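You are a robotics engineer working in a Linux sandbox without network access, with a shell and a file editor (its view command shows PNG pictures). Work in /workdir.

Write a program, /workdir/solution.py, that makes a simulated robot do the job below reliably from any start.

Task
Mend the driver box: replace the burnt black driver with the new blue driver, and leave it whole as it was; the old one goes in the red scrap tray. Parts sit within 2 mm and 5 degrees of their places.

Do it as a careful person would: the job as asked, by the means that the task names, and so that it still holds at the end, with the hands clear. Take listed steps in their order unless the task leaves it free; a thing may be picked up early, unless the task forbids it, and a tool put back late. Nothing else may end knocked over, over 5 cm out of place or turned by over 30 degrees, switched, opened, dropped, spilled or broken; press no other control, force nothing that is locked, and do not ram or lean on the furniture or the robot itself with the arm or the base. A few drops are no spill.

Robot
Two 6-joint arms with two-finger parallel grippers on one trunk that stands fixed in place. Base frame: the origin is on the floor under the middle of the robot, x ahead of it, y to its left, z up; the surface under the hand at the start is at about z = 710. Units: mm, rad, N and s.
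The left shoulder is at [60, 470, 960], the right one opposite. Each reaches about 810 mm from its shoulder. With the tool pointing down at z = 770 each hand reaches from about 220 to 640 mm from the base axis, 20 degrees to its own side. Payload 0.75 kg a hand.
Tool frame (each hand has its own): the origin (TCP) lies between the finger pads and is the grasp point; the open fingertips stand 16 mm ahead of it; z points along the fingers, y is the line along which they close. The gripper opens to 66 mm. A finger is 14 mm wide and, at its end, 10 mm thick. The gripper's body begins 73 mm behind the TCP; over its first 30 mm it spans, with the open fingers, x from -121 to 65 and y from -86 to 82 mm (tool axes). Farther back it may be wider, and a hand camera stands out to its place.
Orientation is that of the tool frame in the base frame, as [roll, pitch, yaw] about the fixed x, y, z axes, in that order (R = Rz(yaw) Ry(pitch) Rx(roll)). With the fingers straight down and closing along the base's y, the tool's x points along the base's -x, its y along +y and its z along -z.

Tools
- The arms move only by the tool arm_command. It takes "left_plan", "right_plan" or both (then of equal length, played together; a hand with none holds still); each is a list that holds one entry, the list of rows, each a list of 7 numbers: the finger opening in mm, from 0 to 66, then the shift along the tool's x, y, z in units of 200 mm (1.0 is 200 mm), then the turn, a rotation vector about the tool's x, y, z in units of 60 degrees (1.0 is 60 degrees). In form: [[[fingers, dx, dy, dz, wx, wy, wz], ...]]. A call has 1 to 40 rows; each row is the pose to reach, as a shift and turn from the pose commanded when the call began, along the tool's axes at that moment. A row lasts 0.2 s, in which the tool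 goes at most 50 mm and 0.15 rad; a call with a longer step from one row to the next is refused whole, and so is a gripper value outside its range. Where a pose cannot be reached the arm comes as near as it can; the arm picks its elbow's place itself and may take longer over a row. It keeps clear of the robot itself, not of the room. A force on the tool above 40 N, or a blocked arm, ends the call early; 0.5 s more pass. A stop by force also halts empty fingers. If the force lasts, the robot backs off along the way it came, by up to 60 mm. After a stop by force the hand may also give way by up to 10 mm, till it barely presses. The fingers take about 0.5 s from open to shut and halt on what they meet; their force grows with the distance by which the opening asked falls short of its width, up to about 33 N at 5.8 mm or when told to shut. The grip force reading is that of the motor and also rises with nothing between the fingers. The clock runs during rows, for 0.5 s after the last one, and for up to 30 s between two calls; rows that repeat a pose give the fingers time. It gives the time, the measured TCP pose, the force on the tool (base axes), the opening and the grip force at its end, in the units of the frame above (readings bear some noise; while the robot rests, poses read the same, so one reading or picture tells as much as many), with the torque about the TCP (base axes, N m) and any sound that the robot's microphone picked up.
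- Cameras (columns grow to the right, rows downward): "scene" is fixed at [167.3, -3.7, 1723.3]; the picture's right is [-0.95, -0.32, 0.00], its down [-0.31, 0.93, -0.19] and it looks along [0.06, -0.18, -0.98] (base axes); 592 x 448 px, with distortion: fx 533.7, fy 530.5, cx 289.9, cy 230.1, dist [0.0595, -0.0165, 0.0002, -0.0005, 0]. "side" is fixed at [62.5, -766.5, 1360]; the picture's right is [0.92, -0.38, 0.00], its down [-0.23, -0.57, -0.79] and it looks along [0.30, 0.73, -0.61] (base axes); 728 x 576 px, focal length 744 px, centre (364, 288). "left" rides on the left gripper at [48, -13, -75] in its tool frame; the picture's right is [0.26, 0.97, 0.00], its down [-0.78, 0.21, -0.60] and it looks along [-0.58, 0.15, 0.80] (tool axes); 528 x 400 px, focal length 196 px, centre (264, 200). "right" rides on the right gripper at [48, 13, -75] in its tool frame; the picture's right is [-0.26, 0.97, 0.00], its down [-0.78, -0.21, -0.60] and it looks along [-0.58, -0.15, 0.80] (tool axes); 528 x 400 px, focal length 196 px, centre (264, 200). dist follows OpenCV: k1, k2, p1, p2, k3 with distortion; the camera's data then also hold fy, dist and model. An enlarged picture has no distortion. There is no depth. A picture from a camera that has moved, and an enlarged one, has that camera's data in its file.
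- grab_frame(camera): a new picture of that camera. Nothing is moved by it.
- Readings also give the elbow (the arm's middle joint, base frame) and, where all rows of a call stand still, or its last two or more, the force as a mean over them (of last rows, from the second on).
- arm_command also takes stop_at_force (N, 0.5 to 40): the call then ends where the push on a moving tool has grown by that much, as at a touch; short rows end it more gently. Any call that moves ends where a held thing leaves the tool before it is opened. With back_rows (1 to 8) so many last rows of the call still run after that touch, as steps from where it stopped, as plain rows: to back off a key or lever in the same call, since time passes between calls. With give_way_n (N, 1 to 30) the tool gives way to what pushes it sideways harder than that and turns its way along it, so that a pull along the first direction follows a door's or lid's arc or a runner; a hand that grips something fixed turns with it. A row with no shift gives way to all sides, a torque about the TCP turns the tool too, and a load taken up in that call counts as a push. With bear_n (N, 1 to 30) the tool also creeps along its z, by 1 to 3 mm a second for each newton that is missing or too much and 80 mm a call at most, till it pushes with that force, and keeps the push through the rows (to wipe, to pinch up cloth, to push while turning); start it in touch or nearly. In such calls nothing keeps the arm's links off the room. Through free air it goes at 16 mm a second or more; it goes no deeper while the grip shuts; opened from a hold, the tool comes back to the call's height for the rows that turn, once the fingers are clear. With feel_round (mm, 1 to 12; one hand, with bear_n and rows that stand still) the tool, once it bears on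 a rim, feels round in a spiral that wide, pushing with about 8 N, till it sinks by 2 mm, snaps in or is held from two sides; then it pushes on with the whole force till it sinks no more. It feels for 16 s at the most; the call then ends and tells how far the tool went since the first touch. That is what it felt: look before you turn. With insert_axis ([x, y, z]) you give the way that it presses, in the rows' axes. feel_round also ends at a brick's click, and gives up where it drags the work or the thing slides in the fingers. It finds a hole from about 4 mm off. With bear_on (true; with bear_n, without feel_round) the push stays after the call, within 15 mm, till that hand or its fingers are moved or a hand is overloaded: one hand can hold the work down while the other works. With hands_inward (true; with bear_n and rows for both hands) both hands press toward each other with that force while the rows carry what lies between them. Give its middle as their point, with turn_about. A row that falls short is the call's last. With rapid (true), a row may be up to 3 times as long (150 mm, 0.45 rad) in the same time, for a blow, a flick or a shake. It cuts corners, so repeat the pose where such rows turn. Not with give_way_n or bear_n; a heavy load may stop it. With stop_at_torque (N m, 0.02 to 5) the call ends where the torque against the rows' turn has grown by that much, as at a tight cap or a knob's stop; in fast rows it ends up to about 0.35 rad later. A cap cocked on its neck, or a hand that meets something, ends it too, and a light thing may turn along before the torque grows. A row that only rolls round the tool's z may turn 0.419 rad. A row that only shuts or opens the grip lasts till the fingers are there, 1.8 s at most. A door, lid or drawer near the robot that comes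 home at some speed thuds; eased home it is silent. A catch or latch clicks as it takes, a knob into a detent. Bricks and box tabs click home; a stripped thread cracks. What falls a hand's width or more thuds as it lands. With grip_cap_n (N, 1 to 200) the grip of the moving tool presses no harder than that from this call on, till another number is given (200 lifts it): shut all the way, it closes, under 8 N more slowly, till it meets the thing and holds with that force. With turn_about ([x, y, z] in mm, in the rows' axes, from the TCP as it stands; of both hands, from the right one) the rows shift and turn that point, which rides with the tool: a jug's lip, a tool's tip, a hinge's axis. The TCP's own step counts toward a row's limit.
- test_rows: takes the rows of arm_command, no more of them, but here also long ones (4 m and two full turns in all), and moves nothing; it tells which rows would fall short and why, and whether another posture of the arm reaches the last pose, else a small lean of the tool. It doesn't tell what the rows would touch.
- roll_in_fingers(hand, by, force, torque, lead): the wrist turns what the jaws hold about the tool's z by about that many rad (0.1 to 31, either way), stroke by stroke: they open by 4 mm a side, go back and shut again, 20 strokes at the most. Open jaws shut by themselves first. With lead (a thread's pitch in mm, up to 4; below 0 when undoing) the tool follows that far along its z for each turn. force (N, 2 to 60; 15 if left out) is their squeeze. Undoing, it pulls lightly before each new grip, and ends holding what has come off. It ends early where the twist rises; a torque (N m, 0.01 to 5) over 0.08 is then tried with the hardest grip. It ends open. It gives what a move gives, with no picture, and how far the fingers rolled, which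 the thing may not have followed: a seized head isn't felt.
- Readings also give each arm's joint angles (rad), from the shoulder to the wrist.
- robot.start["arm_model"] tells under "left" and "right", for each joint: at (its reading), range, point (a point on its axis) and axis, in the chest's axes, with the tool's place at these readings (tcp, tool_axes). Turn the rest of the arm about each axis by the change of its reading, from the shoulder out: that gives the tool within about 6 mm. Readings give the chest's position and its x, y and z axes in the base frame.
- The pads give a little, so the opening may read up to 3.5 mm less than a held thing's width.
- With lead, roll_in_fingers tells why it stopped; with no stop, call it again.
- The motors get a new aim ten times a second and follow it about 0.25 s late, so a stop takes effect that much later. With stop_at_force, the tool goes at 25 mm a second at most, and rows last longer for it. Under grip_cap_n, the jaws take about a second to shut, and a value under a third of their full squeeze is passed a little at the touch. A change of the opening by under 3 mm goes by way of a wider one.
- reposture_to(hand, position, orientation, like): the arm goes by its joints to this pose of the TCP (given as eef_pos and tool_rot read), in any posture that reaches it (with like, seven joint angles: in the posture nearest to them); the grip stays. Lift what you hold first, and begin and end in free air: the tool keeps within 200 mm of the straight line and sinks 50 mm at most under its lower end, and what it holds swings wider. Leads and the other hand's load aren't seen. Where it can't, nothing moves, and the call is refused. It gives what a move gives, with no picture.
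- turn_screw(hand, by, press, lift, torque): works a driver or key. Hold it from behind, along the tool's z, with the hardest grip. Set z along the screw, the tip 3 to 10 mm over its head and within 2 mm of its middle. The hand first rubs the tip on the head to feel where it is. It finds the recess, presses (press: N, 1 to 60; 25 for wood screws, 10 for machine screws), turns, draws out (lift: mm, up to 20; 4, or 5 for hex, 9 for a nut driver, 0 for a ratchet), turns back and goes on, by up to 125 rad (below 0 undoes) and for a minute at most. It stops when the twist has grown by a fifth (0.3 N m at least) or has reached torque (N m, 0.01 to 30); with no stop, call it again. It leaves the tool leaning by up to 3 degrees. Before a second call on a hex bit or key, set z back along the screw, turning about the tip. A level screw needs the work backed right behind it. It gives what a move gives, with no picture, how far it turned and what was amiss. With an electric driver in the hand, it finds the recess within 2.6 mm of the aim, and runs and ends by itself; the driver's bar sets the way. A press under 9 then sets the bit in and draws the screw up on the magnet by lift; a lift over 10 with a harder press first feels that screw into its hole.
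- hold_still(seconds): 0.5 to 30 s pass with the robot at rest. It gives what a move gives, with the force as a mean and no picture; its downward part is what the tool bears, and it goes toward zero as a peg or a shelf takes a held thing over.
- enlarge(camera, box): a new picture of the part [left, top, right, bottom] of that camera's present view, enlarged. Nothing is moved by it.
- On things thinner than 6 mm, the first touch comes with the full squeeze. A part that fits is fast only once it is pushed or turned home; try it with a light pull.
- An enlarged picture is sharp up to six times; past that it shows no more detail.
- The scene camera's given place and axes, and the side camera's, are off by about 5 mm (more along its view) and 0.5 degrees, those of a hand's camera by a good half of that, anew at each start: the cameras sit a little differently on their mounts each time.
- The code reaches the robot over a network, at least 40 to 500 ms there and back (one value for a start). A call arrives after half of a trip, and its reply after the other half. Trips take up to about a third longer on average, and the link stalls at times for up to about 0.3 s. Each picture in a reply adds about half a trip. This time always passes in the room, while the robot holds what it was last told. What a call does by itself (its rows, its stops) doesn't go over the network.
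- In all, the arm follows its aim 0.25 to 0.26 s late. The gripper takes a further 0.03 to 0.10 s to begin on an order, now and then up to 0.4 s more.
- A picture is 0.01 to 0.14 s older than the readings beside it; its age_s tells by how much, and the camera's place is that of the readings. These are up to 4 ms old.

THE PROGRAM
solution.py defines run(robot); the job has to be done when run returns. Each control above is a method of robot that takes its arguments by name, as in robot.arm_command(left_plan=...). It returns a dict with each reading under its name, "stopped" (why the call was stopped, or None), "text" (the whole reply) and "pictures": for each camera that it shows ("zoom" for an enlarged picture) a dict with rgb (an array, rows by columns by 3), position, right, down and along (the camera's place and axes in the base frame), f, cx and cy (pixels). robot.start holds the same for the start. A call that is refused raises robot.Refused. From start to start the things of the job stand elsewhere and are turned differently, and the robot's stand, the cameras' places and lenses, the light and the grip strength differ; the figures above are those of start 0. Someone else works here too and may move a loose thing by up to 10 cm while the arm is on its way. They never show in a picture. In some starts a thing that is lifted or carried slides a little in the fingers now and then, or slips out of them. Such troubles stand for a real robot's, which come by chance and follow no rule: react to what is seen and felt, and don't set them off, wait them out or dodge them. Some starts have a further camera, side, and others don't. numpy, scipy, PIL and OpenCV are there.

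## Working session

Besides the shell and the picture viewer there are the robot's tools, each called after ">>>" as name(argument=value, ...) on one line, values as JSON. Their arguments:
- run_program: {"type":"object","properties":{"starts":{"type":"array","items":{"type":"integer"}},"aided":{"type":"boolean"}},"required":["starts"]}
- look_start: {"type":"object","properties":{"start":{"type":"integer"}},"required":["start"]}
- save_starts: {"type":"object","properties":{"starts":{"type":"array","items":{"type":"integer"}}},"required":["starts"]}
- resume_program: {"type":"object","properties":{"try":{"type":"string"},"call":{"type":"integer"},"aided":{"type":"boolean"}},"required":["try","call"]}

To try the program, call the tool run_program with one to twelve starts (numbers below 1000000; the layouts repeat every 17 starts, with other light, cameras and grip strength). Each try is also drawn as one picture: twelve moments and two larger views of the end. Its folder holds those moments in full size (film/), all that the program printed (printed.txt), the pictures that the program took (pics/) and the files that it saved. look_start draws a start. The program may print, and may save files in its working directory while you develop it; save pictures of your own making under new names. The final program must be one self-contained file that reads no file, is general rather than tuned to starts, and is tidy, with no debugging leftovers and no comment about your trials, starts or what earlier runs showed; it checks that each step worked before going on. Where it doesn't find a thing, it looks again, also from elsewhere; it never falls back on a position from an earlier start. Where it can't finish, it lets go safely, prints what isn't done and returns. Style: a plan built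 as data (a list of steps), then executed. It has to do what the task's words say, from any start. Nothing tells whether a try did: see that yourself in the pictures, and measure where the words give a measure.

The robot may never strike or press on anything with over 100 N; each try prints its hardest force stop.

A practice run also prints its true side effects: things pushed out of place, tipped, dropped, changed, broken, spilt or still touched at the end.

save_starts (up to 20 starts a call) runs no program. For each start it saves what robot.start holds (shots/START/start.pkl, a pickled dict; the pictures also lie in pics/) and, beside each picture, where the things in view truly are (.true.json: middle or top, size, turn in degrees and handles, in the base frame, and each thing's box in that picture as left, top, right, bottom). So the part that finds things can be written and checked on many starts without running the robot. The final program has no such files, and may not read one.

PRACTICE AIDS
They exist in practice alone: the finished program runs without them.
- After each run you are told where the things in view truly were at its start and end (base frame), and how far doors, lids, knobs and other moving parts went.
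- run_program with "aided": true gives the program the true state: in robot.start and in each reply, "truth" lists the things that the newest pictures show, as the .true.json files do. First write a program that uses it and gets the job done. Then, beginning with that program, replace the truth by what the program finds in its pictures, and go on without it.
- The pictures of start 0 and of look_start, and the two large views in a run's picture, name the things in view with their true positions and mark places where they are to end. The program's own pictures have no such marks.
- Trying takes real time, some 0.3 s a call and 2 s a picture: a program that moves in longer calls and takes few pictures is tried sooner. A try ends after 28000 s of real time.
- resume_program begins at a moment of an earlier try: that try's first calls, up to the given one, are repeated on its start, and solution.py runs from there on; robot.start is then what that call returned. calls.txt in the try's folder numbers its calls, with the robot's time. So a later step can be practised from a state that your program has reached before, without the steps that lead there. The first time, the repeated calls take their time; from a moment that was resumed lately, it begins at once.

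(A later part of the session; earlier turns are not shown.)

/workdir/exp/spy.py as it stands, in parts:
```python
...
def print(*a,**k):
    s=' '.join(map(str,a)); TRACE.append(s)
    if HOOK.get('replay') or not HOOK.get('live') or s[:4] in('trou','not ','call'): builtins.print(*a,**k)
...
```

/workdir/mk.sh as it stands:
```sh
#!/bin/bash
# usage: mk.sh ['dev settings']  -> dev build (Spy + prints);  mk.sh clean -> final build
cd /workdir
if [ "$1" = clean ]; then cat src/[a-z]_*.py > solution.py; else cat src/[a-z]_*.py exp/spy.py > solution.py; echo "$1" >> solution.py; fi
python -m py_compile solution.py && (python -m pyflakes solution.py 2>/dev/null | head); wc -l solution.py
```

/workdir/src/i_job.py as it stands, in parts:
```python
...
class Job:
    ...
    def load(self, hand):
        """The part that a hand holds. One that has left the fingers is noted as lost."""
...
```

```bash
cd /workdir && sed -n '133,156p' runs/044_start111/calls.txt | cut -c1-300; python - <<'E'
import pickle
L=pickle.load(open('/workdir/runs/044_start111/log.pkl','rb'))
print(type(L),len(L))
for i in range(136,152):
    e=L[i]
    print(i, [type(x) for x in e] if isinstance(e,(list,tuple)) else type(e))
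    break
E
cat exp/spy.py | head -80
```

```text
133 497.8 s arm_command
134 498.0 s grab_frame
135 500.5 s arm_command
136 501.8 s arm_command
137 503.8 s arm_command
138 505.5 s arm_command
139 506.6 s arm_command
140 508.2 s arm_command
141 510.0 s arm_command
142 510.9 s arm_command
143 511.9 s reposture_to
144 513.1 s arm_command
145 514.1 s reposture_to
146 515.4 s arm_command
147 516.3 s reposture_to
148 517.5 s arm_command
149 518.4 s reposture_to
150 526.6 s arm_command
151 526.8 s enlarge
152 528.2 s grab_frame
153 528.5 s enlarge
154 529.8 s grab_frame
155 536.7 s arm_command
156 536.9 s grab_frame
<class 'list'> 183
136 [<class 'str'>, <class 'dict'>, <class 'dict'>]


# ---- dev instrumentation
import pickle,time
np.set_printoptions(precision=2,suppress=True,linewidth=200)
LOG=[]; HOOK={}; TRACE=[]
import builtins
def print(*a,**k):
    s=' '.join(map(str,a)); TRACE.append(s)
    if HOOK.get('replay') or not HOOK.get('live') or s[:4] in('trou','not ','call'): builtins.print(*a,**k)
class Spy:
    def __init__(s,r): s.r=r; s.start=r.start; s.Refused=r.Refused; s.n=0; s.t=0; s.inject=None; s.fake=False; s.truth=r.start.get('truth'); LOG.append(('start',(INJECT,STEPS),dict(r.start)))
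    def __getattr__(s,k):
        f=getattr(s.r,k)
        def g(**kw):
            s.n+=1
            if k=='arm_command' and s.inject is not None:
                rows=list(kw.values())[0][0]; i=int(s.inject*(len(rows)-4)); print('   INJECT at row',i,'of',len(rows)); s.inject=None
                for r in rows[i:i+3]: r[0]=66.0
                rows[i+3:]=[[0.0]+rows[i+2][1:]]*3; s.fake=True
            try: o=f(**kw)
            except s.Refused as e: LOG.append((k,kw,str(e))); raise
            if s.fake: o=dict(o,stopped='lost it (injected)'); s.fake=False
            LOG.append((k,kw,dict(o))); s.t=o.get('time_s',s.t)
            if 'truth' in o: s.truth=o['truth']
            h=[l for l in o['text'].splitlines() if l.startswith('heard')]
            if h or o['stopped']: print('   [%d] %s %s'%(s.n,h,o['stopped']))
            return o
        return g
def tw(t): return '[%.1f %.1f %.1f | %.1f %.1f %.1f]'%(*t[:3],*np.degrees(t[3:]))
def ps(T): return 'None' if T is None else '(%.0f %.0f %.0f y%.0f t%.0f)'%(*T[:3,3],np.degrees(yaw_of(T)),np.degrees(np.arccos(np.clip(T[2,2],-1,1))))
def instrument(robot):
    G=globals()
    def say(*a): print('  %3d %5.1f'%(robot.n,robot.t),*a)
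    def wrap(name,after,owner=None):
        f=getattr(owner,name) if owner else G[name]
        def g(*a,**k):
            o=f(*a,**k); after(o,*a,**k)
            if name in HOOK: HOOK[name](robot.n,o,*a,**k)
            return o
        setattr(owner,name,g) if owner else G.__setitem__(name,g)
    def tr(n): return [(t['centre'],t['yaw']+90,t['tilt']) for t in (robot.truth or []) if t['name']==n and 'centre' in t and not(n=='blue driver' and t['centre'][2]>760 and t['centre'][2]<770)]
    wrap('fit_box',lambda o,b,v,T,*a,**k: say('box fit %.2f %d'%(o.share,o.count),tw(twist_between(T,o.pose))))
    wrap('fit_shape',lambda o,sh,T,v,r,*a,**k: r==(3,2,1,.6) and sh is NEW_DRIVER and say('seated fit %.2f %d'%(o.share,o.count),tw(twist_between(T,o.pose))))
    wrap('push',lambda o,h,G,f: say('push',f,'miss',tw(twist_between(G,h.pose)),'w %.1f Fz %.1f'%(h.width,h.upthrust)),Hand)
    wrap('fit_slotted',lambda o,sh,T,v,r,l,*a,**k: sh is HOOD and l[3]<.1 and say('hood fit %.2f %d'%(o.share,o.count),tw(twist_between(T,o.pose))))
    wrap('find_pattern',lambda o,w,*a,**k: say('pattern',[n for n in G if G[n] is w][0],[('%.2f'%s,ps(T)) for s,T in o]))
    wrap('fit_driver',lambda o,b,p,v,pt,g,*a: say('driver fit',len(g),'%.2f'%o[0],ps(o[1])))
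    wrap('find_loose',lambda o,b,p,c,r: say('loose',p.name,getattr(c,'side',None) or c.name,o,ps(p.pose),tr({'h':'white slotted hood','b':'burnt black driver','n':'blue driver'}[p.name[0]])))
    wrap('see_hold',lambda o,b,p,v: say('hold',o,tw(twist_between(np.eye(4),p.grasp.pose@p.hold))))
    wrap('plan_carry',lambda c,b,h,p,*a: say('carry',p.name,c.hand.side,'grasp',ps(c.grasp.pose),'firm',c.grasp.firm,'to',ps(c.place),c.final))
    wrap('plan_drag',lambda d,b,h,p: d and say('drag',d.hand.side,ps(d.touch),d.shift))
    wrap('offset',lambda o,j,p: say('offset',tw(o)),Job)
    wrap('find_fingers',lambda o,h: say('fingers',h.side,h.fingers[:3,3]),Hand)
    wrap('correct',lambda o,h,c: say('bias',h.side,tw(h.bias)),Hand)
    wrap('move',lambda o,h,*P,**k: say('move',h.side[0],len(P),ps(P[-1]),'miss',tw(twist_between(P[-1],h.pose)),'w %.1f Fz %.1f'%(h.width,h.upthrust)),Hand)
    wrap('see_slots',lambda o,b,h: say('slots',b.slots))
    wrap('bare_table',lambda o,b,v: say('table spots',len(o)))
    wrap('hood_at',lambda o,b,v,T,r,w: say('hood_at',ps(T),['%.2f n%d %s'%(f.share,f.count,ps(f.pose)) for f in o]))
    rng=np.random.default_rng(int(abs(sum(robot.start['left_eef_pos']))*1000)); count={}; go=Job.go
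    def go2(j,hand,goal,opening=None):
        p=j.load(hand)
        if p and p.name in INJECT:
            key=(p.name,STEP[0]); count[key]=count.get(key,0)+1
            if count[key]==1 and INJECT[p.name][0]=='edge':
                way=plan_way(j.bench,hand,goal,p,opening); dense=[T for A,B in zip([hand.pose]+way,way) for T in between(A,B,3,.05)]
                inn=[np.all(np.abs(apply(inverse(j.bench.box)@T@p.hold,p.shape.middle)[:2])<np.add((55,100),INJECT[p.name][1])) for T in dense]
                k=[i for i in range(len(inn)-1) if inn[i]!=inn[i+1]]
                if k:
                    print('   INJECT at edge'); hand.move(*dense[:k[0]:8],dense[k[0]]); hand.send([hand.aim]*3,OPEN); hand.send([hand.aim]*3,SHUT); j.load(hand)
            elif count[key]==1 and not HOOK.get('replay'): robot.inject=rng.uniform(*INJECT[p.name])
        return go(j,hand,goal,opening)
    Job.go=go2
    if 'far' in INJECT:
        fit_new=PLAN[4][1]; state={}
        def far_first(j):
            b=j.bench; p=b.spare
            if not state:
                state['done']=1
                if b.box[0,3]>430 and rng.random()<INJECT['far'][1]:
```

```bash
cd /workdir && python - <<'E'
import pickle,numpy as np
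L=pickle.load(open('/workdir/runs/044_start111/log.pkl','rb'))
for i in range(141,151):
    k,kw,o=L[i]
    n=len(list(kw.values())[0][0]) if k=='arm_command' else kw
    print(i,k,n)
    t=o['text']
    print('   ',[l for l in t.splitlines() if not l.startswith('left') and not l.startswith('chest')])
E
```

```text
141 arm_command 5
    ['time_s: 510.0', 'right_eef_pos: [604.0, -143.0, 853.1]', 'right_tool_rot: [3.004, -0.171, 1.552]', 'right_ft_force: [-11.1, -7.2, -0.7]', 'right_wrist_torque: [0.07, -0.14, -0.01]', 'right_grip_width: 65.8', 'right_grip_force: 0.1', 'right_joint angles: [0.518, 1.093, 0.0, 0.469, 0.077, 1.374, 2.112]', 'right_elbow: [312.2, -322.8, 1044.2]', "right joints allow a turn about the tool's z of: [0.873, -5.061]"]
142 arm_command 35
    ['time_s: 510.9', 'right_eef_pos: [611.7, -139.3, 878.3]', 'right_tool_rot: [2.972, -0.189, 1.557]', 'right_ft_force: [-6.8, -4.3, 3.1]', 'right_wrist_torque: [0.09, -0.11, 0.01]', 'right_grip_width: 65.8', 'right_grip_force: 0.2', 'right_joint angles: [0.517, 1.162, 0.0, 0.251, 0.077, 1.485, 2.119]', 'right_elbow: [319.1, -323.1, 1025.1]', 'right hand out of reach, approached as far as the arm can: row 1 (row 1: joint 2 at its end (1 is at the shoulder); short by 16.0 mm and 0.017 rad)', "right joints allow a turn about the tool's z of: [0.873, -5.061]"]
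143 reposture_to {'hand': 'right', 'position': [611.7, -139.3, 878.3], 'orientation': [2.972, -0.18899999999999983, 1.557]}
    ['time_s: 511.9', 'right_eef_pos: [608.5, -141.5, 864.3]', 'right_tool_rot: [3.002, -0.173, 1.545]', 'right_ft_force: [0.3, -0.5, 0.7]', 'right_wrist_torque: [-0.05, 0.14, 0.03]', 'right_grip_width: 65.8', 'right_grip_force: 0.1', 'right_joint angles: [0.517, 1.213, 0.0, 0.192, 0.073, 1.527, 2.129]', 'right_elbow: [321.8, -319.8, 1006.7]']
144 arm_command 37
    ['time_s: 513.1', 'right_eef_pos: [614.5, -138.9, 836.0]', 'right_tool_rot: [2.969, -0.164, 1.569]', 'right_ft_force: [-9.5, -5.6, 2.7]', 'right_wrist_torque: [0.1, -0.12, -0.04]', 'right_grip_width: 65.8', 'right_grip_force: 0.0', 'right_joint angles: [0.522, 1.18, 0.0, 0.356, 0.054, 1.375, 2.103]', 'right_elbow: [320.5, -321.0, 1019.0]', 'right hand out of reach, approached as far as the arm can: row 2 (row 2: joint 2 at its end (1 is at the shoulder); short by 20.0 mm and 0.017 rad)', "right joints allow a turn about the tool's z of: [0.873, -5.061]"]
145 reposture_to {'hand': 'right', 'position': [614.5, -138.9, 836.0], 'orientation': [2.969, -0.16399999999999992, 1.5690000000000004]}
    ['time_s: 514.1', 'right_eef_pos: [614.2, -138.8, 845.3]', 'right_tool_rot: [2.963, -0.167, 1.571]', 'right_ft_force: [-9.4, -6.0, 2.3]', 'right_wrist_torque: [0.02, 0.05, 0.01]', 'right_grip_width: 65.8', 'right_grip_force: 0.1', 'right_joint angles: [0.522, 1.157, 0.0, 0.372, 0.056, 1.375, 2.103]', 'right_elbow: [319.7, -320.9, 1028.4]']
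146 arm_command 37
    ['time_s: 515.4', 'right_eef_pos: [618.3, -137.9, 810.0]', 'right_tool_rot: [2.934, -0.143, 1.597]', 'right_ft_force: [-5.3, -2.2, 4.3]', 'right_wrist_torque: [-0.01, 0.12, -0.02]', 'right_grip_width: 65.8', 'right_grip_force: 0.0', 'right_joint angles: [0.531, 1.185, 0.0, 0.433, 0.024, 1.272, 2.084]', 'right_elbow: [317.9, -318.6, 1017.7]', 'right hand out of reach, approached as far as the arm can: row 2 (row 2: joint 2 at its end (1 is at the shoulder); short by 10.0 mm and 0.017 rad)', "right joints allow a turn about the tool's z of: [0.873, -5.061]"]
147 reposture_to {'hand': 'right', 'position': [618.3, -137.9, 810.0], 'orientation': [2.934, -0.14300000000000002, 1.5969999999999998]}
    ['time_s: 516.3', 'right_eef_pos: [618.4, -137.7, 818.4]', 'right_tool_rot: [2.931, -0.145, 1.6]', 'right_ft_force: [-15.6, -10.0, 2.7]', 'right_wrist_torque: [0.1, -0.05, -0.02]', 'right_grip_width: 65.8', 'right_grip_force: 0.1', 'right_joint angles: [0.531, 1.175, 0.0, 0.428, 0.024, 1.285, 2.082]', 'right_elbow: [318.4, -318.4, 1022.1]']
148 arm_command 3
    ['time_s: 517.5', 'right_eef_pos: [617.1, -139.6, 781.2]', 'right_tool_rot: [2.923, -0.12, 1.621]', 'right_ft_force: [-1.0, -0.7, 3.5]', 'right_wrist_torque: [-0.03, 0.12, 0.01]', 'right_grip_width: 65.8', 'right_grip_force: 0.1', 'right_joint angles: [0.534, 1.197, 0.0, 0.503, 0.005, 1.192, 2.065]', 'right_elbow: [322.6, -319.5, 1016.5]', 'right hand out of reach, approached as far as the arm can: row 2 (row 2: joint 2 at its end (1 is at the shoulder); short by 19.0 mm and 0.017 rad)', "right joints allow a turn about the tool's z of: [0.873, -5.061]"]
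149 reposture_to {'hand': 'right', 'position': [617.1, -139.6, 781.2], 'orientation': [2.923, -0.11999999999999988, 1.6209999999999996]}
    ['time_s: 518.4', 'right_eef_pos: [616.8, -139.6, 781.1]', 'right_tool_rot: [2.923, -0.12, 1.621]', 'right_ft_force: [0.1, 0.6, 2.4]', 'right_wrist_torque: [-0.04, 0.01, 0.01]', 'right_grip_width: 65.8', 'right_grip_force: 0.0', 'right_joint angles: [0.534, 1.197, 0.0, 0.504, 0.003, 1.19, 2.065]', 'right_elbow: [322.6, -319.5, 1016.5]']
150 arm_command 37
    ['time_s: 526.6', 'right_eef_pos: [297.0, -310.8, 975.0]', 'right_tool_rot: [-3.018, 0.4, -2.161]', 'right_ft_force: [2.8, 2.7, 1.3]', 'right_mean force: [3.73, 3.17, 1.49]', 'right_wrist_torque: [-0.09, 0.13, 0.01]', 'right_grip_width: 65.8', 'right_grip_force: 0.1', 'right_joint angles: [0.559, -0.456, 0.0, 2.36, 0.063, 0.826, -0.431]', 'right_elbow: [-8.8, -511.2, 1255.6]', "right joints allow a turn about the tool's z of: [3.491, -2.618]"]
```

```bash
cd /workdir && cat mkres.sh exp/res.py exp/ed.py; grep -l "cannot reach" runs/*/printed.txt; grep -c "" runs/044_start111/printed.txt; grep -n "stopped\|heard\|INJECT" runs/044_start111/printed.txt | head -30
```

```text
#!/bin/bash
cd /workdir; ./mk.sh "RES=$2"; python - <<P >> solution.py
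import pickle,numpy as np,zlib,base64
s=pickle.load(open('shots/$1/start.pkl','rb'))
s['pictures']={k:{'rgb':v['rgb']} if k=='scene' else None for k,v in s['pictures'].items()}; s.pop('text',0)
print('import zlib,base64; RES_START=zlib.decompress(base64.b64decode(%r))'%base64.b64encode(zlib.compress(pickle.dumps(s))))
P
cat exp/res.py >> solution.py; ls -la solution.py
# dev: resume with the hood loose and the swap done. needs RES=(start, hood xy)
def _run(robot):
    now=robot.start; st=pickle.loads(RES_START); first=st['pictures']['scene']['rgb']
    st.update({k:v for k,v in now.items() if k.startswith(('left_','right_'))})
    for side in ('left','right'): st.update({k:v for k,v in robot.reposture_to(hand=side,position=list(st[side+'_eef_pos']),orientation=list(st[side+'_tool_rot'])).items() if k.startswith(('left_','right_'))})
    for side in ('left','right'): st.update({k:v for k,v in robot.arm_command(**{side+'_plan':[[[66,0,0,0,0,0,0]]*4]}).items() if k.startswith(('left_','right_'))})
    st['pictures']={c:robot.grab_frame(camera=c)['pictures'][c] for c in st['pictures']}
    robot.start=st; job=Job(robot); b=job.bench
    job.cameras[0].view.rgb=first.astype(np.float32)
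    b.slots=('good',)*4; b.hood.plugged=False; b.box=flat_pose(*RES[0],BOARD_Z)
    for h in job.hands: h.find_fingers(); job.park(h); h.find_fingers()
    job.survey(); b.hood.last_pose=flat_pose(*RES[1],TABLE_Z+40)
    for f in range(5):
        if f: job.recover()
        if attempt(job.put_hood_back): print('trouble none: hood back'); break
    job.clear_hands()
def sub(p,a,b,new):
    s=open(p).read(); i=s.index(a); j=s.index(b,i) if b else len(s); open(p,'w').write(s[:i]+new+s[j:])
def rep(p,a,b):
    s=open(p).read(); assert a in s,a; open(p,'w').write(s.replace(a,b))
runs/021_start108/printed.txt
runs/024_start119/printed.txt
runs/026_start123/printed.txt
runs/044_start106/printed.txt
runs/044_start111/printed.txt
9
5:trouble: the right arm stopped: cannot reach that far
6:trouble: the right arm stopped: cannot reach that far
7:trouble: the right arm stopped: cannot reach that far
8:trouble: the right arm stopped: cannot reach that far
```

```bash
cd /workdir && cat src/f_bench.py src/h_looking.py
```

```text
# ---------------------------------------------------------------- what is known of the bench

Grasp = namedtuple("Grasp", "pose width opening cost firm")
HALF_TURN = flat_pose(0, 0, 0, np.pi)


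def grasp_pose(pad, heading, tilt):
    """The fingers' pose that has the place 5 mm behind their tips at the point pad."""
    return pose(pad, pointing_down(heading, tilt)) @ pose((0, 0, -11))


def squared(hold):
    """A part's pose in the fingers once their pads have turned it to lie flat against them."""
    normal = hold[:3, :3] @ np.round(hold[1, :3])
    return nudged(hold, np.r_[0, 0, 0, np.cross(normal, (0, 1, 0))], about=11 * UP)


def driver_grasps():
    """By the heat sink from above, at a pinch also askew, or by the board's edges from all round. Those squarely
    across the fins are firm enough to plug."""
    grasps = []
    for quarter, degrees in product(range(4), range(-180, 180, 5)):
        heading, tilt, lengthwise = quarter * np.pi / 2, np.radians(degrees), quarter % 2
        if abs(degrees) <= 60:
            T = grasp_pose((SINK_MIDDLE, 0, 14.5 + 5 * np.cos(tilt) + 5 * abs(np.sin(tilt))), heading, tilt)
            width, opening = (13.8, 28.0) if lengthwise else (12.9, 24.0)
            firm = not lengthwise and abs(degrees) <= 35
            grasps.append(Grasp(T, width, opening, (degrees / 35) ** 2 + 0.3 * lengthwise, firm))
            grasps += [Grasp(flat_pose(0, 0, 0, askew) @ T, width + 1, 28.0, grasps[-1].cost + 4, False)
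                       for askew in (-0.3, 0.3) if degrees % 10 == 0]
        if abs(degrees) >= 50 and degrees % 10 == 0:
            T = grasp_pose((0, 0, 9.5 + 1.5 * np.cos(tilt)), heading, tilt)
            grasps.append(Grasp(T, 18.0 + 6 * lengthwise, 36.0, 1.8, False))
    return grasps


def hood_grasps():
    """Across the hood, from any of its four long sides. Those in the middle of its top are firm enough to plug."""
    grasps = []
    for side, heading, along, degrees in product(range(4), (np.pi / 2, -np.pi / 2), (0, -60, 60), range(-60, 61, 5)):
        width, height = (35.0, 48.0) if side % 2 else (48.0, 35.0)
        for depth, play in (7.0 if side % 2 else 12.0, 18.0), (7.0, 8.0):
            T = inverse(HOOD_ROLLS[3 * side]) @ grasp_pose((0, along, height - depth), heading, np.radians(degrees))
            firm = not side and not along and abs(degrees) <= 25 and depth > 10
            clear = room_left([T], hand_points(width + play), [(pose(HOOD.middle), HOOD.corners[-1] - HOOD.middle)])
            if (firm or degrees % 15 == 0) and clear[0] >= 0:
                grasps.append(Grasp(T, width, width + play, (degrees / 35) ** 2 + abs(along) / 40 + 15 / play, firm))
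    return grasps


class Part:
    """A thing that gets carried. It is plugged into the box, lies loose at a pose, is held, or is lost.

    rests: the ways in which it can lie, stops: those in which it may be left to change the grip (upright first),
    leans: poses from which it falls upright. hover and touch: the heights over its home at which it clears all
    and at which it meets its seat, leeway: how far off it may be then.
    """

    def __init__(self, name, shape, colours, grasps, rests, stops, leans, hover, touch, leeway):
        self.name, self.shape, self.colours, self.grasps = name, shape, colours, grasps
        self.rests, self.stops, self.leans = rests, stops, leans
        self.hover, self.touch, self.leeway = hover, touch, leeway
        self.home = None
        self.plugged = self.doubted = self.confirmed = False
        self.pose = self.last_pose = None
        self.hand = self.grasp = self.hold = None

    @property
    def missing(self):
        return not self.plugged and not self.hand and (self.pose is None or self.doubted)


def solid(T, x0, x1, y0, y1, z0, z1):
    low, high = np.array([x0, y0, z0], float), np.array([x1, y1, z1], float)
    return T @ pose((low + high) / 2), (high - low) / 2


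def over(shape, T, point):
    return bool(np.all(np.abs(apply(inverse(T), point)[:2]) < shape.corners[-1, :2]))


class Bench:
    def __init__(self):
        self.box = self.scrap_tray = self.spares_tray = self.leaflet = None
        self.slots = ("unknown",) * 4
        self.table = np.zeros((0, 2))
        driver = driver_grasps(), DRIVER_RESTS, DRIVER_STOPS, DRIVER_LEANS, 40.0, 6.4, (1.3, 0.8, 0.05, 0.05, 0.05)
        hood = hood_grasps(), HOOD_RESTS, HOOD_STOPS, [], 45.0, 8.2, (1.3, 1.3, 0.025, 0.04, 0.015)
        self.hood = Part("hood", HOOD, (BUSY,), *hood)
        self.burnt = Part("burnt driver", BURNT_DRIVER, (DARK, YELLOW), *driver)
        self.spare = Part("new driver", NEW_DRIVER, (BLUE, RED, YELLOW), *driver)
        self.parts = (self.hood, self.burnt, self.spare)
        self.hood.home, self.hood.plugged = np.eye(4), True

    def turn_box_round(self):
        """Take in that the box stands the other way round than was thought."""
        self.box, self.hood.home = self.box @ HALF_TURN, HALF_TURN @ self.hood.home

    def pose_of(self, part):
        if part.hand:
            return part.hand.pose @ part.hold
        return self.box @ part.home if part.plugged and self.box is not None else part.pose

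    def trays(self):
        trays = (SCRAP_TRAY, self.scrap_tray), (SPARES_TRAY, self.spares_tray)
        return [(shape, T) for shape, T in trays if T is not None]

    def support(self, point):
        """The height of the surface under a point."""
        if over(CLOSED_BOX, self.box, point):
            return BOARD_Z
        return TABLE_Z + TRAY_FLOOR * any(over(shape, T, point) for shape, T in self.trays())

    def settled(self, part, T):
        """The pose in which a part rests on what is under it that is nearest to a given one."""
        rest = max(part.rests, key=lambda rest: rest[2, :3] @ T[2, :3])
        return on_level(T @ inverse(rest), self.support(apply(T, part.shape.middle))) @ rest

    def known_parts(self, without):
        return [(p, self.pose_of(p)) for p in self.parts if p is not without and self.pose_of(p) is not None]

    def held(self):
        return [(part.shape, self.pose_of(part)) for part in self.parts if part.hand]

    def bodies(self, without=None):
        """Shapes with their poses, for telling what hides what in a picture. The box comes first."""
        bodies = [(box_shape(self.slots), self.box)] + [(p.shape, T) for p, T in self.known_parts(without)]
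        bodies += self.trays() + [(PLATFORM, np.eye(4)), (LEAFLET, self.leaflet)]
        return [(shape, T) for shape, T in bodies if T is not None]

    def solids(self, without=None):
        """Blocks (pose, half sizes) that a hand has to keep clear of. The table comes first."""
        solids = [solid(np.eye(4), -500, 1500, -999, 999, 0, TABLE_Z), solid(np.eye(4), -500, 185, -999, 999, 0, 835)]
        if self.box is None:
            return solids
        solids += [solid(self.box, -56, 56, -101, 101, -42, 0), solid(self.box, -21, 44, -81, 81, 0, 11.5)]
        for y in (y for y, driver in zip(SLOTS, self.slots) if driver):
            solids += [solid(self.box, -12, 12, y - 9, y + 9, 0, 15), solid(self.box, -7, 9, y - 7.5, y + 7.5, 0, 28)]
        for part, T in self.known_parts(without):
            if not part.hand:
                solids.append((T @ pose(part.shape.middle), np.ptp(part.shape.corners, axis=0) / 2 + 2))
        for shape, T in self.trays():
            solids += [solid(T, *np.add(block[:6], (-3, 3, -3, 3, -9, 0.5))) for block in shape.blocks]
        if self.leaflet is not None:
            solids.append(solid(self.leaflet @ pose(rotation=turn((0, LEAFLET_LEAN, 0))), -10, 200, -222, 222, 0, 310))
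        return solids


# ---------------------------------------------------------------- finding the things

ALL_ROUND = np.radians(np.arange(-180, 180, 6))
WHOLE_BENCH = (460, 0), (290, 430)
LOOSE, LEVEL = (12, 12, 12, 0.06, 0.06, 0.06), (12, 12, 2, 0.01, 0.01, 0.08)
FAIR, SURE = 1.08, 1.25


class FixedCamera:
    def __init__(self, robot, name):
        self.robot, self.name = robot, name
        self.view = View(robot.start["pictures"][name])
        self.correction = np.eye(4)

    def look(self, points=None):
        if points is None:
            view = View(self.robot.grab_frame(camera=self.name)["pictures"][self.name])
            view.earlier = self.view.rgb
        else:
            view = View(enlarged(self.robot, self.name, self.view.carried(self.correction), points))
        return view.carried(self.correction)

    def sighted(self, bench):
        """This camera, set right by the open box, on which a loose driver has to be told from the others."""
        camera = copy(self)
        if not bench.hood.plugged:
            fit = find_box(bench, self.look(apply(bench.box, 1.3 * CLOSED_BOX.corners)), bench.box[:2, 3], (24, 24))
            if fit is not None:
                camera.correction = pose((bench.box - fit.pose)[:3, 3])
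        return camera


def around(point, radius):
    return point + radius * np.vstack([np.eye(3), -np.eye(3)])


def level_by(hand, seen, true):
    """Set a hand's height and lean right by a thing whose own are known. Gives the thing's pose."""
    change = true @ inverse(seen)
    slide = (hand.pose - change @ hand.pose)[:3, 3] * (1, 1, 0)
    hand.correct(shifted(change, slide))
    return shifted(true, slide)


def merit(fit):
    """The edge points that agree with the picture, less those that don't."""
    return fit.count * (2 - 1 / max(fit.share, 0.1))


def fit_slotted(shape, T, views, reaches, leeway, others=(), pivot=None):
    """fit_shape for the hood, whose slots are easily taken for their neighbours: it is also tried by its outline
    alone, and then slid along slot by slot."""

    def fit(start, rounds, fitted=shape):
        return fit_shape(fitted, start, views, rounds, leeway, others, T, pivot)

    def slid(slots):
        """The best fit slid along the hood: its worth, less the more the farther it leaves the first pose."""
        there = fit_shape(shape, best.pose @ pose((0, 10 * slots, 0)), views, (1.5,), [1e-5] * 6, others)
        return merit(there) - 1.5 * ((inverse(T) @ there.pose)[1, 3] / leeway[1]) ** 2 - abs(slots), slots, there

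    best = max(fit(T, reaches), fit(fit(T, reaches[:-1], OUTLINES[shape]).pose, reaches[-2:]), key=merit)
    for _ in range(3):
        _, slots, there = max(map(slid, range(-3, 4)), key=lambda entry: entry[0])
        if not slots or merit(there) < 50:
            break
        best = fit(there.pose, reaches[-3:])
    return best


def fit_box(bench, view, T, reaches, leeway, pivot=None):
    closed = bench.hood.plugged
    others = bench.bodies(bench.hood if closed else None)[1:]
    fitting, shape = (fit_slotted, CLOSED_BOX) if closed else (fit_shape, box_shape(bench.slots))
    return fitting(shape, T, [view], reaches, leeway, others, pivot=pivot)


def find_box(bench, view, middle, reach, pivot=None):
    """Search a region for the box; None if it isn't there. Once its inside has been seen, it is taken to have
    turned little. A hand's view comes with the pivot about which that hand may lean otherwise than it reads."""
    either_way = "unknown" in bench.slots
    yaws = ALL_ROUND if either_way else yaw_of(bench.box) + ALL_ROUND[np.abs(ALL_ROUND) < 1.2]
    roughs = [T for _, T in find_pattern(BOX_PATTERN, view, BOARD_Z, middle, reach, yaws, bench.held(), 3, 6.0)]
    roughs += [] if bench.box is None else [bench.box]
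    roughs += [T @ HALF_TURN for T in roughs if either_way]
    leeway, last = (LEVEL, ()) if pivot is None else (LOOSE, (1,))
    best = max((fit_box(bench, view, T, (16, 12, 8, 5, 3, 2) + last, leeway, pivot) for T in roughs), key=merit)
    if best.share < 0.52 or best.count < 30:
        return None
    if bench.box is not None and best.pose[:3, 0] @ bench.box[:3, 0] < 0:
        bench.turn_box_round()
    return best


def see_box(bench, hand, view, reaches=(8, 5, 3, 2, 1, 0.6)):
    """Find the box from a hand, and set right whichever of the two is off. Gives the view as corrected.

    A hand that holds the hood sees too little of the box to search for it, least of all of its ends.
    """
    fingers, blinkered = hand.pose, bench.hood.hand is hand
    close = 5, reaches[0] / 4, 2, 0.012, 0.012, 0.03
    leeway, steps = (close, (-0.5, 0, 0.5)) if blinkered else (LOOSE, (-3, -1.5, 0, 1.5, 3))
    fit = fit_box(bench, view, bench.box, reaches, leeway, fingers[:3, 3])
    if fit.share < 0.7:
        starts = [shifted(bench.box, reaches[0] * np.array(step)) for step in product(steps, steps, [0])]
        fit = max((fit_box(bench, view, T, reaches, leeway, fingers[:3, 3]) for T in starts), key=merit)
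    if blinkered:
        fit = fit if fit.share > 0.4 and fit.count > 15 else None
    elif fit.share < 0.7 or fit.count < 60:
        fit = find_box(bench, hand.look(), bench.box[:2, 3], (140, 140), fingers[:3, 3])
    if fit is None:
        raise Trouble("the box is not where it was")
    change = bench.box @ inverse(fit.pose)
    off = twist_between(fingers, change @ fingers)
    shift, yaw = (15, 0.07) if hand.bias.any() else (45, 0.18)
    if length(off[:2]) < shift and abs(off[5]) < yaw:
        hand.correct(change)
    else:
        bench.box = level_by(hand, fit.pose, on_level(fit.pose, BOARD_Z))
    return view.carried(hand.pose @ inverse(fingers))


def find_flat(bench, wanted, views, middle, reach, yaws=ALL_ROUND[:30]):
    """Where on the table a pattern is, by the view that shows it best; None if it is nowhere in the region."""
    found = [find_pattern(wanted, view, TABLE_Z, middle, reach, yaws, bench.bodies())[0] for view in views]
    score, T = max(found, key=lambda entry: entry[0])
    return T if score > 0.35 else None


def bare_table(bench, view):
    """Spots near the box at which the view shows the plain table, which is what most of its surroundings show."""
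    steps = np.arange(-350, 351, 35.0)
    spots = np.array([bench.box[:2, 3] + step for step in product(steps, steps)])
    spots = spots[spots[:, 0] > 215]
    angles = np.radians(range(0, 360, 45))
    ring_points = np.vstack([(0, 0), 30 * np.stack([np.cos(angles), np.sin(angles)], 1)])
    pixels = view.project(np.dstack([spots[:, None] + ring_points, np.full((len(spots), 9), TABLE_Z)]))[0]
    colours = np.log(view.sample(pixels, 1.0) + 10)
    shown = view.inside(pixels).all(1)
    near = shown & (np.linalg.norm(spots - bench.box[:2, 3], axis=1) < 230)
    bright = colours[near].reshape(-1, 3)
    excess = colours - np.median(bright[bright.mean(1) > np.median(bright.mean(1))], axis=0)
    light = excess.mean(-1)
    alike = (light > -0.5) & (np.abs(excess - light[..., None]).max(-1) < 0.075)
    return spots[shown & alike.all(1)]


def driver_spots(bench, part, view):
    """Points at which a view may show a loose driver, on the table or on the box, with how sure each is."""
    return [(sure, point) for z in (TABLE_Z, BOARD_Z)
            for sure, point in small_spots(view, part.colours, z + 14, bench.bodies(part))
            if abs(bench.support(point) - z) < 10]


def fit_driver(bench, part, view, point, guesses, leeway, slides=(None,)):
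    """The best of a driver's fits from the likeliest guesses, with its quality: up to 1 for its colours and
    up to 1 for its edges."""
    others = bench.bodies(part)
    likeness = Likeness(view, point, 22, part.colours, others)
    rated = [likeness.rate(part.shape, T, slide) for T in guesses for slide in slides]
    fits = [fit_shape(part.shape, T, [view], (3, 2, 1.2, 0.8, 0.5), leeway, others)
            for T in likeliest(rated, 4 + len(guesses) // 100)]
    return max(((likeness.rate(part.shape, fit.pose)[0] + fit.share * fit.count / (fit.count + 8), fit.pose)
                for fit in fits), key=lambda entry: entry[0])


def fit_driver_at(bench, part, view, point):
    """The same at a point of a close view, for a driver that lies flat or else leans on something."""
    z = bench.support(point)
    flat = [flat_pose(*point[:2], z, yaw) @ rest for yaw in np.radians(range(0, 360, 15)) for rest in part.rests]
    quality, T = fit_driver(bench, part, view, point, flat, (6, 6, 2, 0.015, 0.015, 0.2), [UP])
    if quality >= FAIR:
        return quality, T
    raised_point = view.on_plane(view.project(point)[0], (z + 17) * UP, UP)
    leaning = [pose(raised_point, R) @ pose(-part.shape.middle) for R in Rotation.random(900, 0).as_matrix()]
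    quality, T = fit_driver(bench, part, view, point, leaning, (6, 6, 5, 0.2, 0.2, 0.2), [UP])
    return quality - 0.1, T


def driver_fits(bench, part, camera, near, reach):
    """Fits of a driver where it was last seen, then at each likely spot within reach of there. Which way round
    it is shows only once it stands upright."""

    def nearest_spots(view, point, within, count):
        return likeliest(((sure - length(spot - point) / reach, spot) for sure, spot in driver_spots(bench, part, view)
                          if length((spot - point)[:2]) < within), count)

    if part.pose is not None:
        view = camera.look(around(near, 42))
        guesses = [part.pose, part.pose @ HALF_TURN] if part.pose[2, 2] > 0.7 else [part.pose]
        yield fit_driver(bench, part, view, near, guesses, (6, 6, 5, 0.04, 0.04, 0.12), (None, UP, near - view.eye))
    for point in nearest_spots(camera.look(), near, reach, 6):
        view = camera.look(around(point, 42))
        for spot in nearest_spots(view, point, 20, 1):
            yield fit_driver_at(bench, part, view, spot)


def find_driver(bench, part, camera, near, reach):
    """The pose of a loose driver by the first sure fit, else by the best fair one; None if there is neither."""
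    plugged = [apply(bench.box, (0, y, 0)) for y, driver in zip(SLOTS, bench.slots) if driver]
    best, found = FAIR, None
    for quality, T in driver_fits(bench, part, camera, near, reach):
        if quality > best and all(length((apply(T, part.shape.middle) - point)[:2]) > 13 for point in plugged):
            best, found = quality, T
            if quality > SURE:
                break
    return found


def hood_at(bench, view, rough, rolls, reach):
    """Fits of the hood, in whichever of some ways it has rolled, to what a view shows within reach of a level pose."""
    steps = np.arange(-reach, reach + 1, 2)
    others, shifts = bench.bodies(bench.hood), np.array(list(product(steps, steps, [0])))

    def best_shift(T):
        contrast = edge_contrast(HOOD, T, view, shifts, 2.0, others)
        return contrast.max(), shifted(T, shifts[contrast.argmax()])

    rated = [max((best_shift(rough @ flat_pose(0, 0, 0, yaw) @ roll) for yaw in np.linspace(-0.16, 0.16, 9)),
                 key=lambda entry: entry[0]) for roll in rolls]
    return [fit_slotted(HOOD, T, [view], (8, 5, 3, 2, 1), (12, 12, 12, 0.15, 0.15, 0.1), others)
            for T in likeliest(rated, 5)]


def find_hood(bench, hood, camera, near, reach):
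    """The pose of the loose hood; of its two likenesses the one nearer to the last."""
    view, others, last = camera.look(), bench.bodies(hood), hood.last_pose

    def close_view(point):
        return view if isinstance(camera, Hand) else camera.look(around(point, 135))

    best = fit_slotted(HOOD, last, [close_view(near)], (12, 8, 5, 3, 2, 1), LOOSE, others)
    if best.share < 0.7 or best.count < 50:
        outlines = find_pattern(HOOD_PATTERN, view, TABLE_Z, near[:2], (reach, reach), ALL_ROUND[:30], others, 4)
        below = flat_pose(*near[:2], bench.support(near), np.arctan2(-last[0, 1], last[1, 1]))
        guesses = [(below, [inverse(below) @ last], 50)] + [(T, HOOD_ROLLS, 18) for score, T in outlines if score > 0.2]
        guesses += [(T, HOOD_ROLLS, 24) for T in (below, bench.box) if length(near[:2] - T[:2, 3]) < reach]
        for rough, rolls, within in guesses:
            fits = hood_at(bench, close_view(rough[:3, 3] + 40 * UP), rough, rolls, within)
            best = max([best] + [fit for fit in fits if fit.share > 0.68 and fit.count > 80], key=merit)
            if best.share > 0.8 and merit(best) > 150:
                break
    if best.share < (0.6 if hood.pose is not None else 0.68) or best.count < 40:
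        return None
    return best.pose if np.diag(best.pose.T @ last)[:2] @ (0.3, 1) > 0 else best.pose @ HALF_TURN


def find_loose(bench, part, camera, reach):
    """Look for a loose part within reach of where it last was, and note its pose. Tells whether it is there."""
    near = apply(part.last_pose, part.shape.middle)
    seen = (find_hood if part is bench.hood else find_driver)(bench, part, camera, near, reach)
    if seen is None:
        return False
    if not isinstance(camera, Hand):
        sunk = max(bench.support(corner) - corner[2] for corner in apply(seen, part.shape.corners))
        sight = camera.view.eye - seen[:3, 3]
        seen = shifted(seen, np.clip(sunk, 0, 30) * sight / sight[2])
    resting_pose = bench.settled(part, seen)
    height = 10 if over(CLOSED_BOX, bench.box, seen[:3, 3]) else 22
    if resting_pose[2, :3] @ seen[2, :3] > np.cos(0.11) and abs(resting_pose[2, 3] - seen[2, 3]) < height:
        seen = level_by(camera, seen, resting_pose) if isinstance(camera, Hand) else resting_pose
    part.pose = part.last_pose = seen
    part.doubted = False
    return True


def see_hold(bench, part, view):
    """Measure how a part sits in the fingers, between which it may have slid and swung. Tells whether it could."""
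    fingers = part.hand.pose
    T, others = fingers @ part.hold, bench.bodies(part)
    if part is bench.hood:
        leeway = (3, 3, 4, 0.05, 0.05, 0.03)
        fits = [fit_slotted(HOOD, T, [view], (4, 2, 1, 0.6), leeway, others)]
        if fits[0].share < 0.75:
            fits += [fit_slotted(HOOD, fingers @ pose((0, 0, sunk), turn((0, swung, 0))) @ part.hold, [view],
                                 (8, 5, 3, 2, 1, 0.6), leeway, others) for sunk in (0, 6) for swung in (-0.15, 0, 0.15)]
        best = max(fits, key=merit)
        seen = best.pose if best.share > 0.55 and best.count > 60 else None
    else:
        point, leeway = apply(T, part.shape.middle), (2, 2, 2, 0.05, 0.05, 0.05)
        quality, seen = fit_driver(bench, part, view, point, [T], leeway)
        if quality < FAIR:
            slips = product((-4, -2, 0, 2, 4), (-3, 0, 3, 6, 9), np.radians(range(-36, 37, 9)))
            guesses = [fingers @ pose((x, 0, z + 11), turn((0, swung, 0))) @ pose((0, 0, -11)) @ hold
                       for x, z, swung in slips for hold in (part.hold, inverse(part.grasp.pose))]
            quality, seen = fit_driver(bench, part, view, point, guesses, leeway)
        seen = seen if quality >= FAIR else None
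    if seen is not None:
        part.hold = inverse(fingers) @ seen
    return seen is not None


def see_slots(bench, hand):
    """Tell which way round the open box stands, by its yellow marks, and which driver is the burnt one."""
    view = see_box(bench, hand, hand.look())
    full = box_shape(("good",) * 4)
    likeness = Likeness(view, bench.box[:3, 3], 80, (YELLOW,))
    if likeness.rate(full, bench.box @ HALF_TURN)[0] > likeness.rate(full, bench.box)[0]:
        bench.turn_box_round()
        view = see_box(bench, hand, view)
    seats = [pose((0, y, SEAT_Z)) for y in SLOTS]
    blue = [Likeness(view, apply(T, NEW_DRIVER.middle), 16, (BLUE,)).rate(NEW_DRIVER, T)[0]
            for T in bench.box @ np.array(seats)]
    least, *others = np.argsort(blue)
    if blue[least] > 0.4 * blue[others[0]] or blue[others[0]] < 0.2:
        raise Trouble("it is not clear which driver is the burnt one")
    bench.slots = tuple(None if k == least else "good" for k in range(4))
    bench.burnt.home = bench.spare.home = seats[least]
    bench.burnt.plugged = True
```

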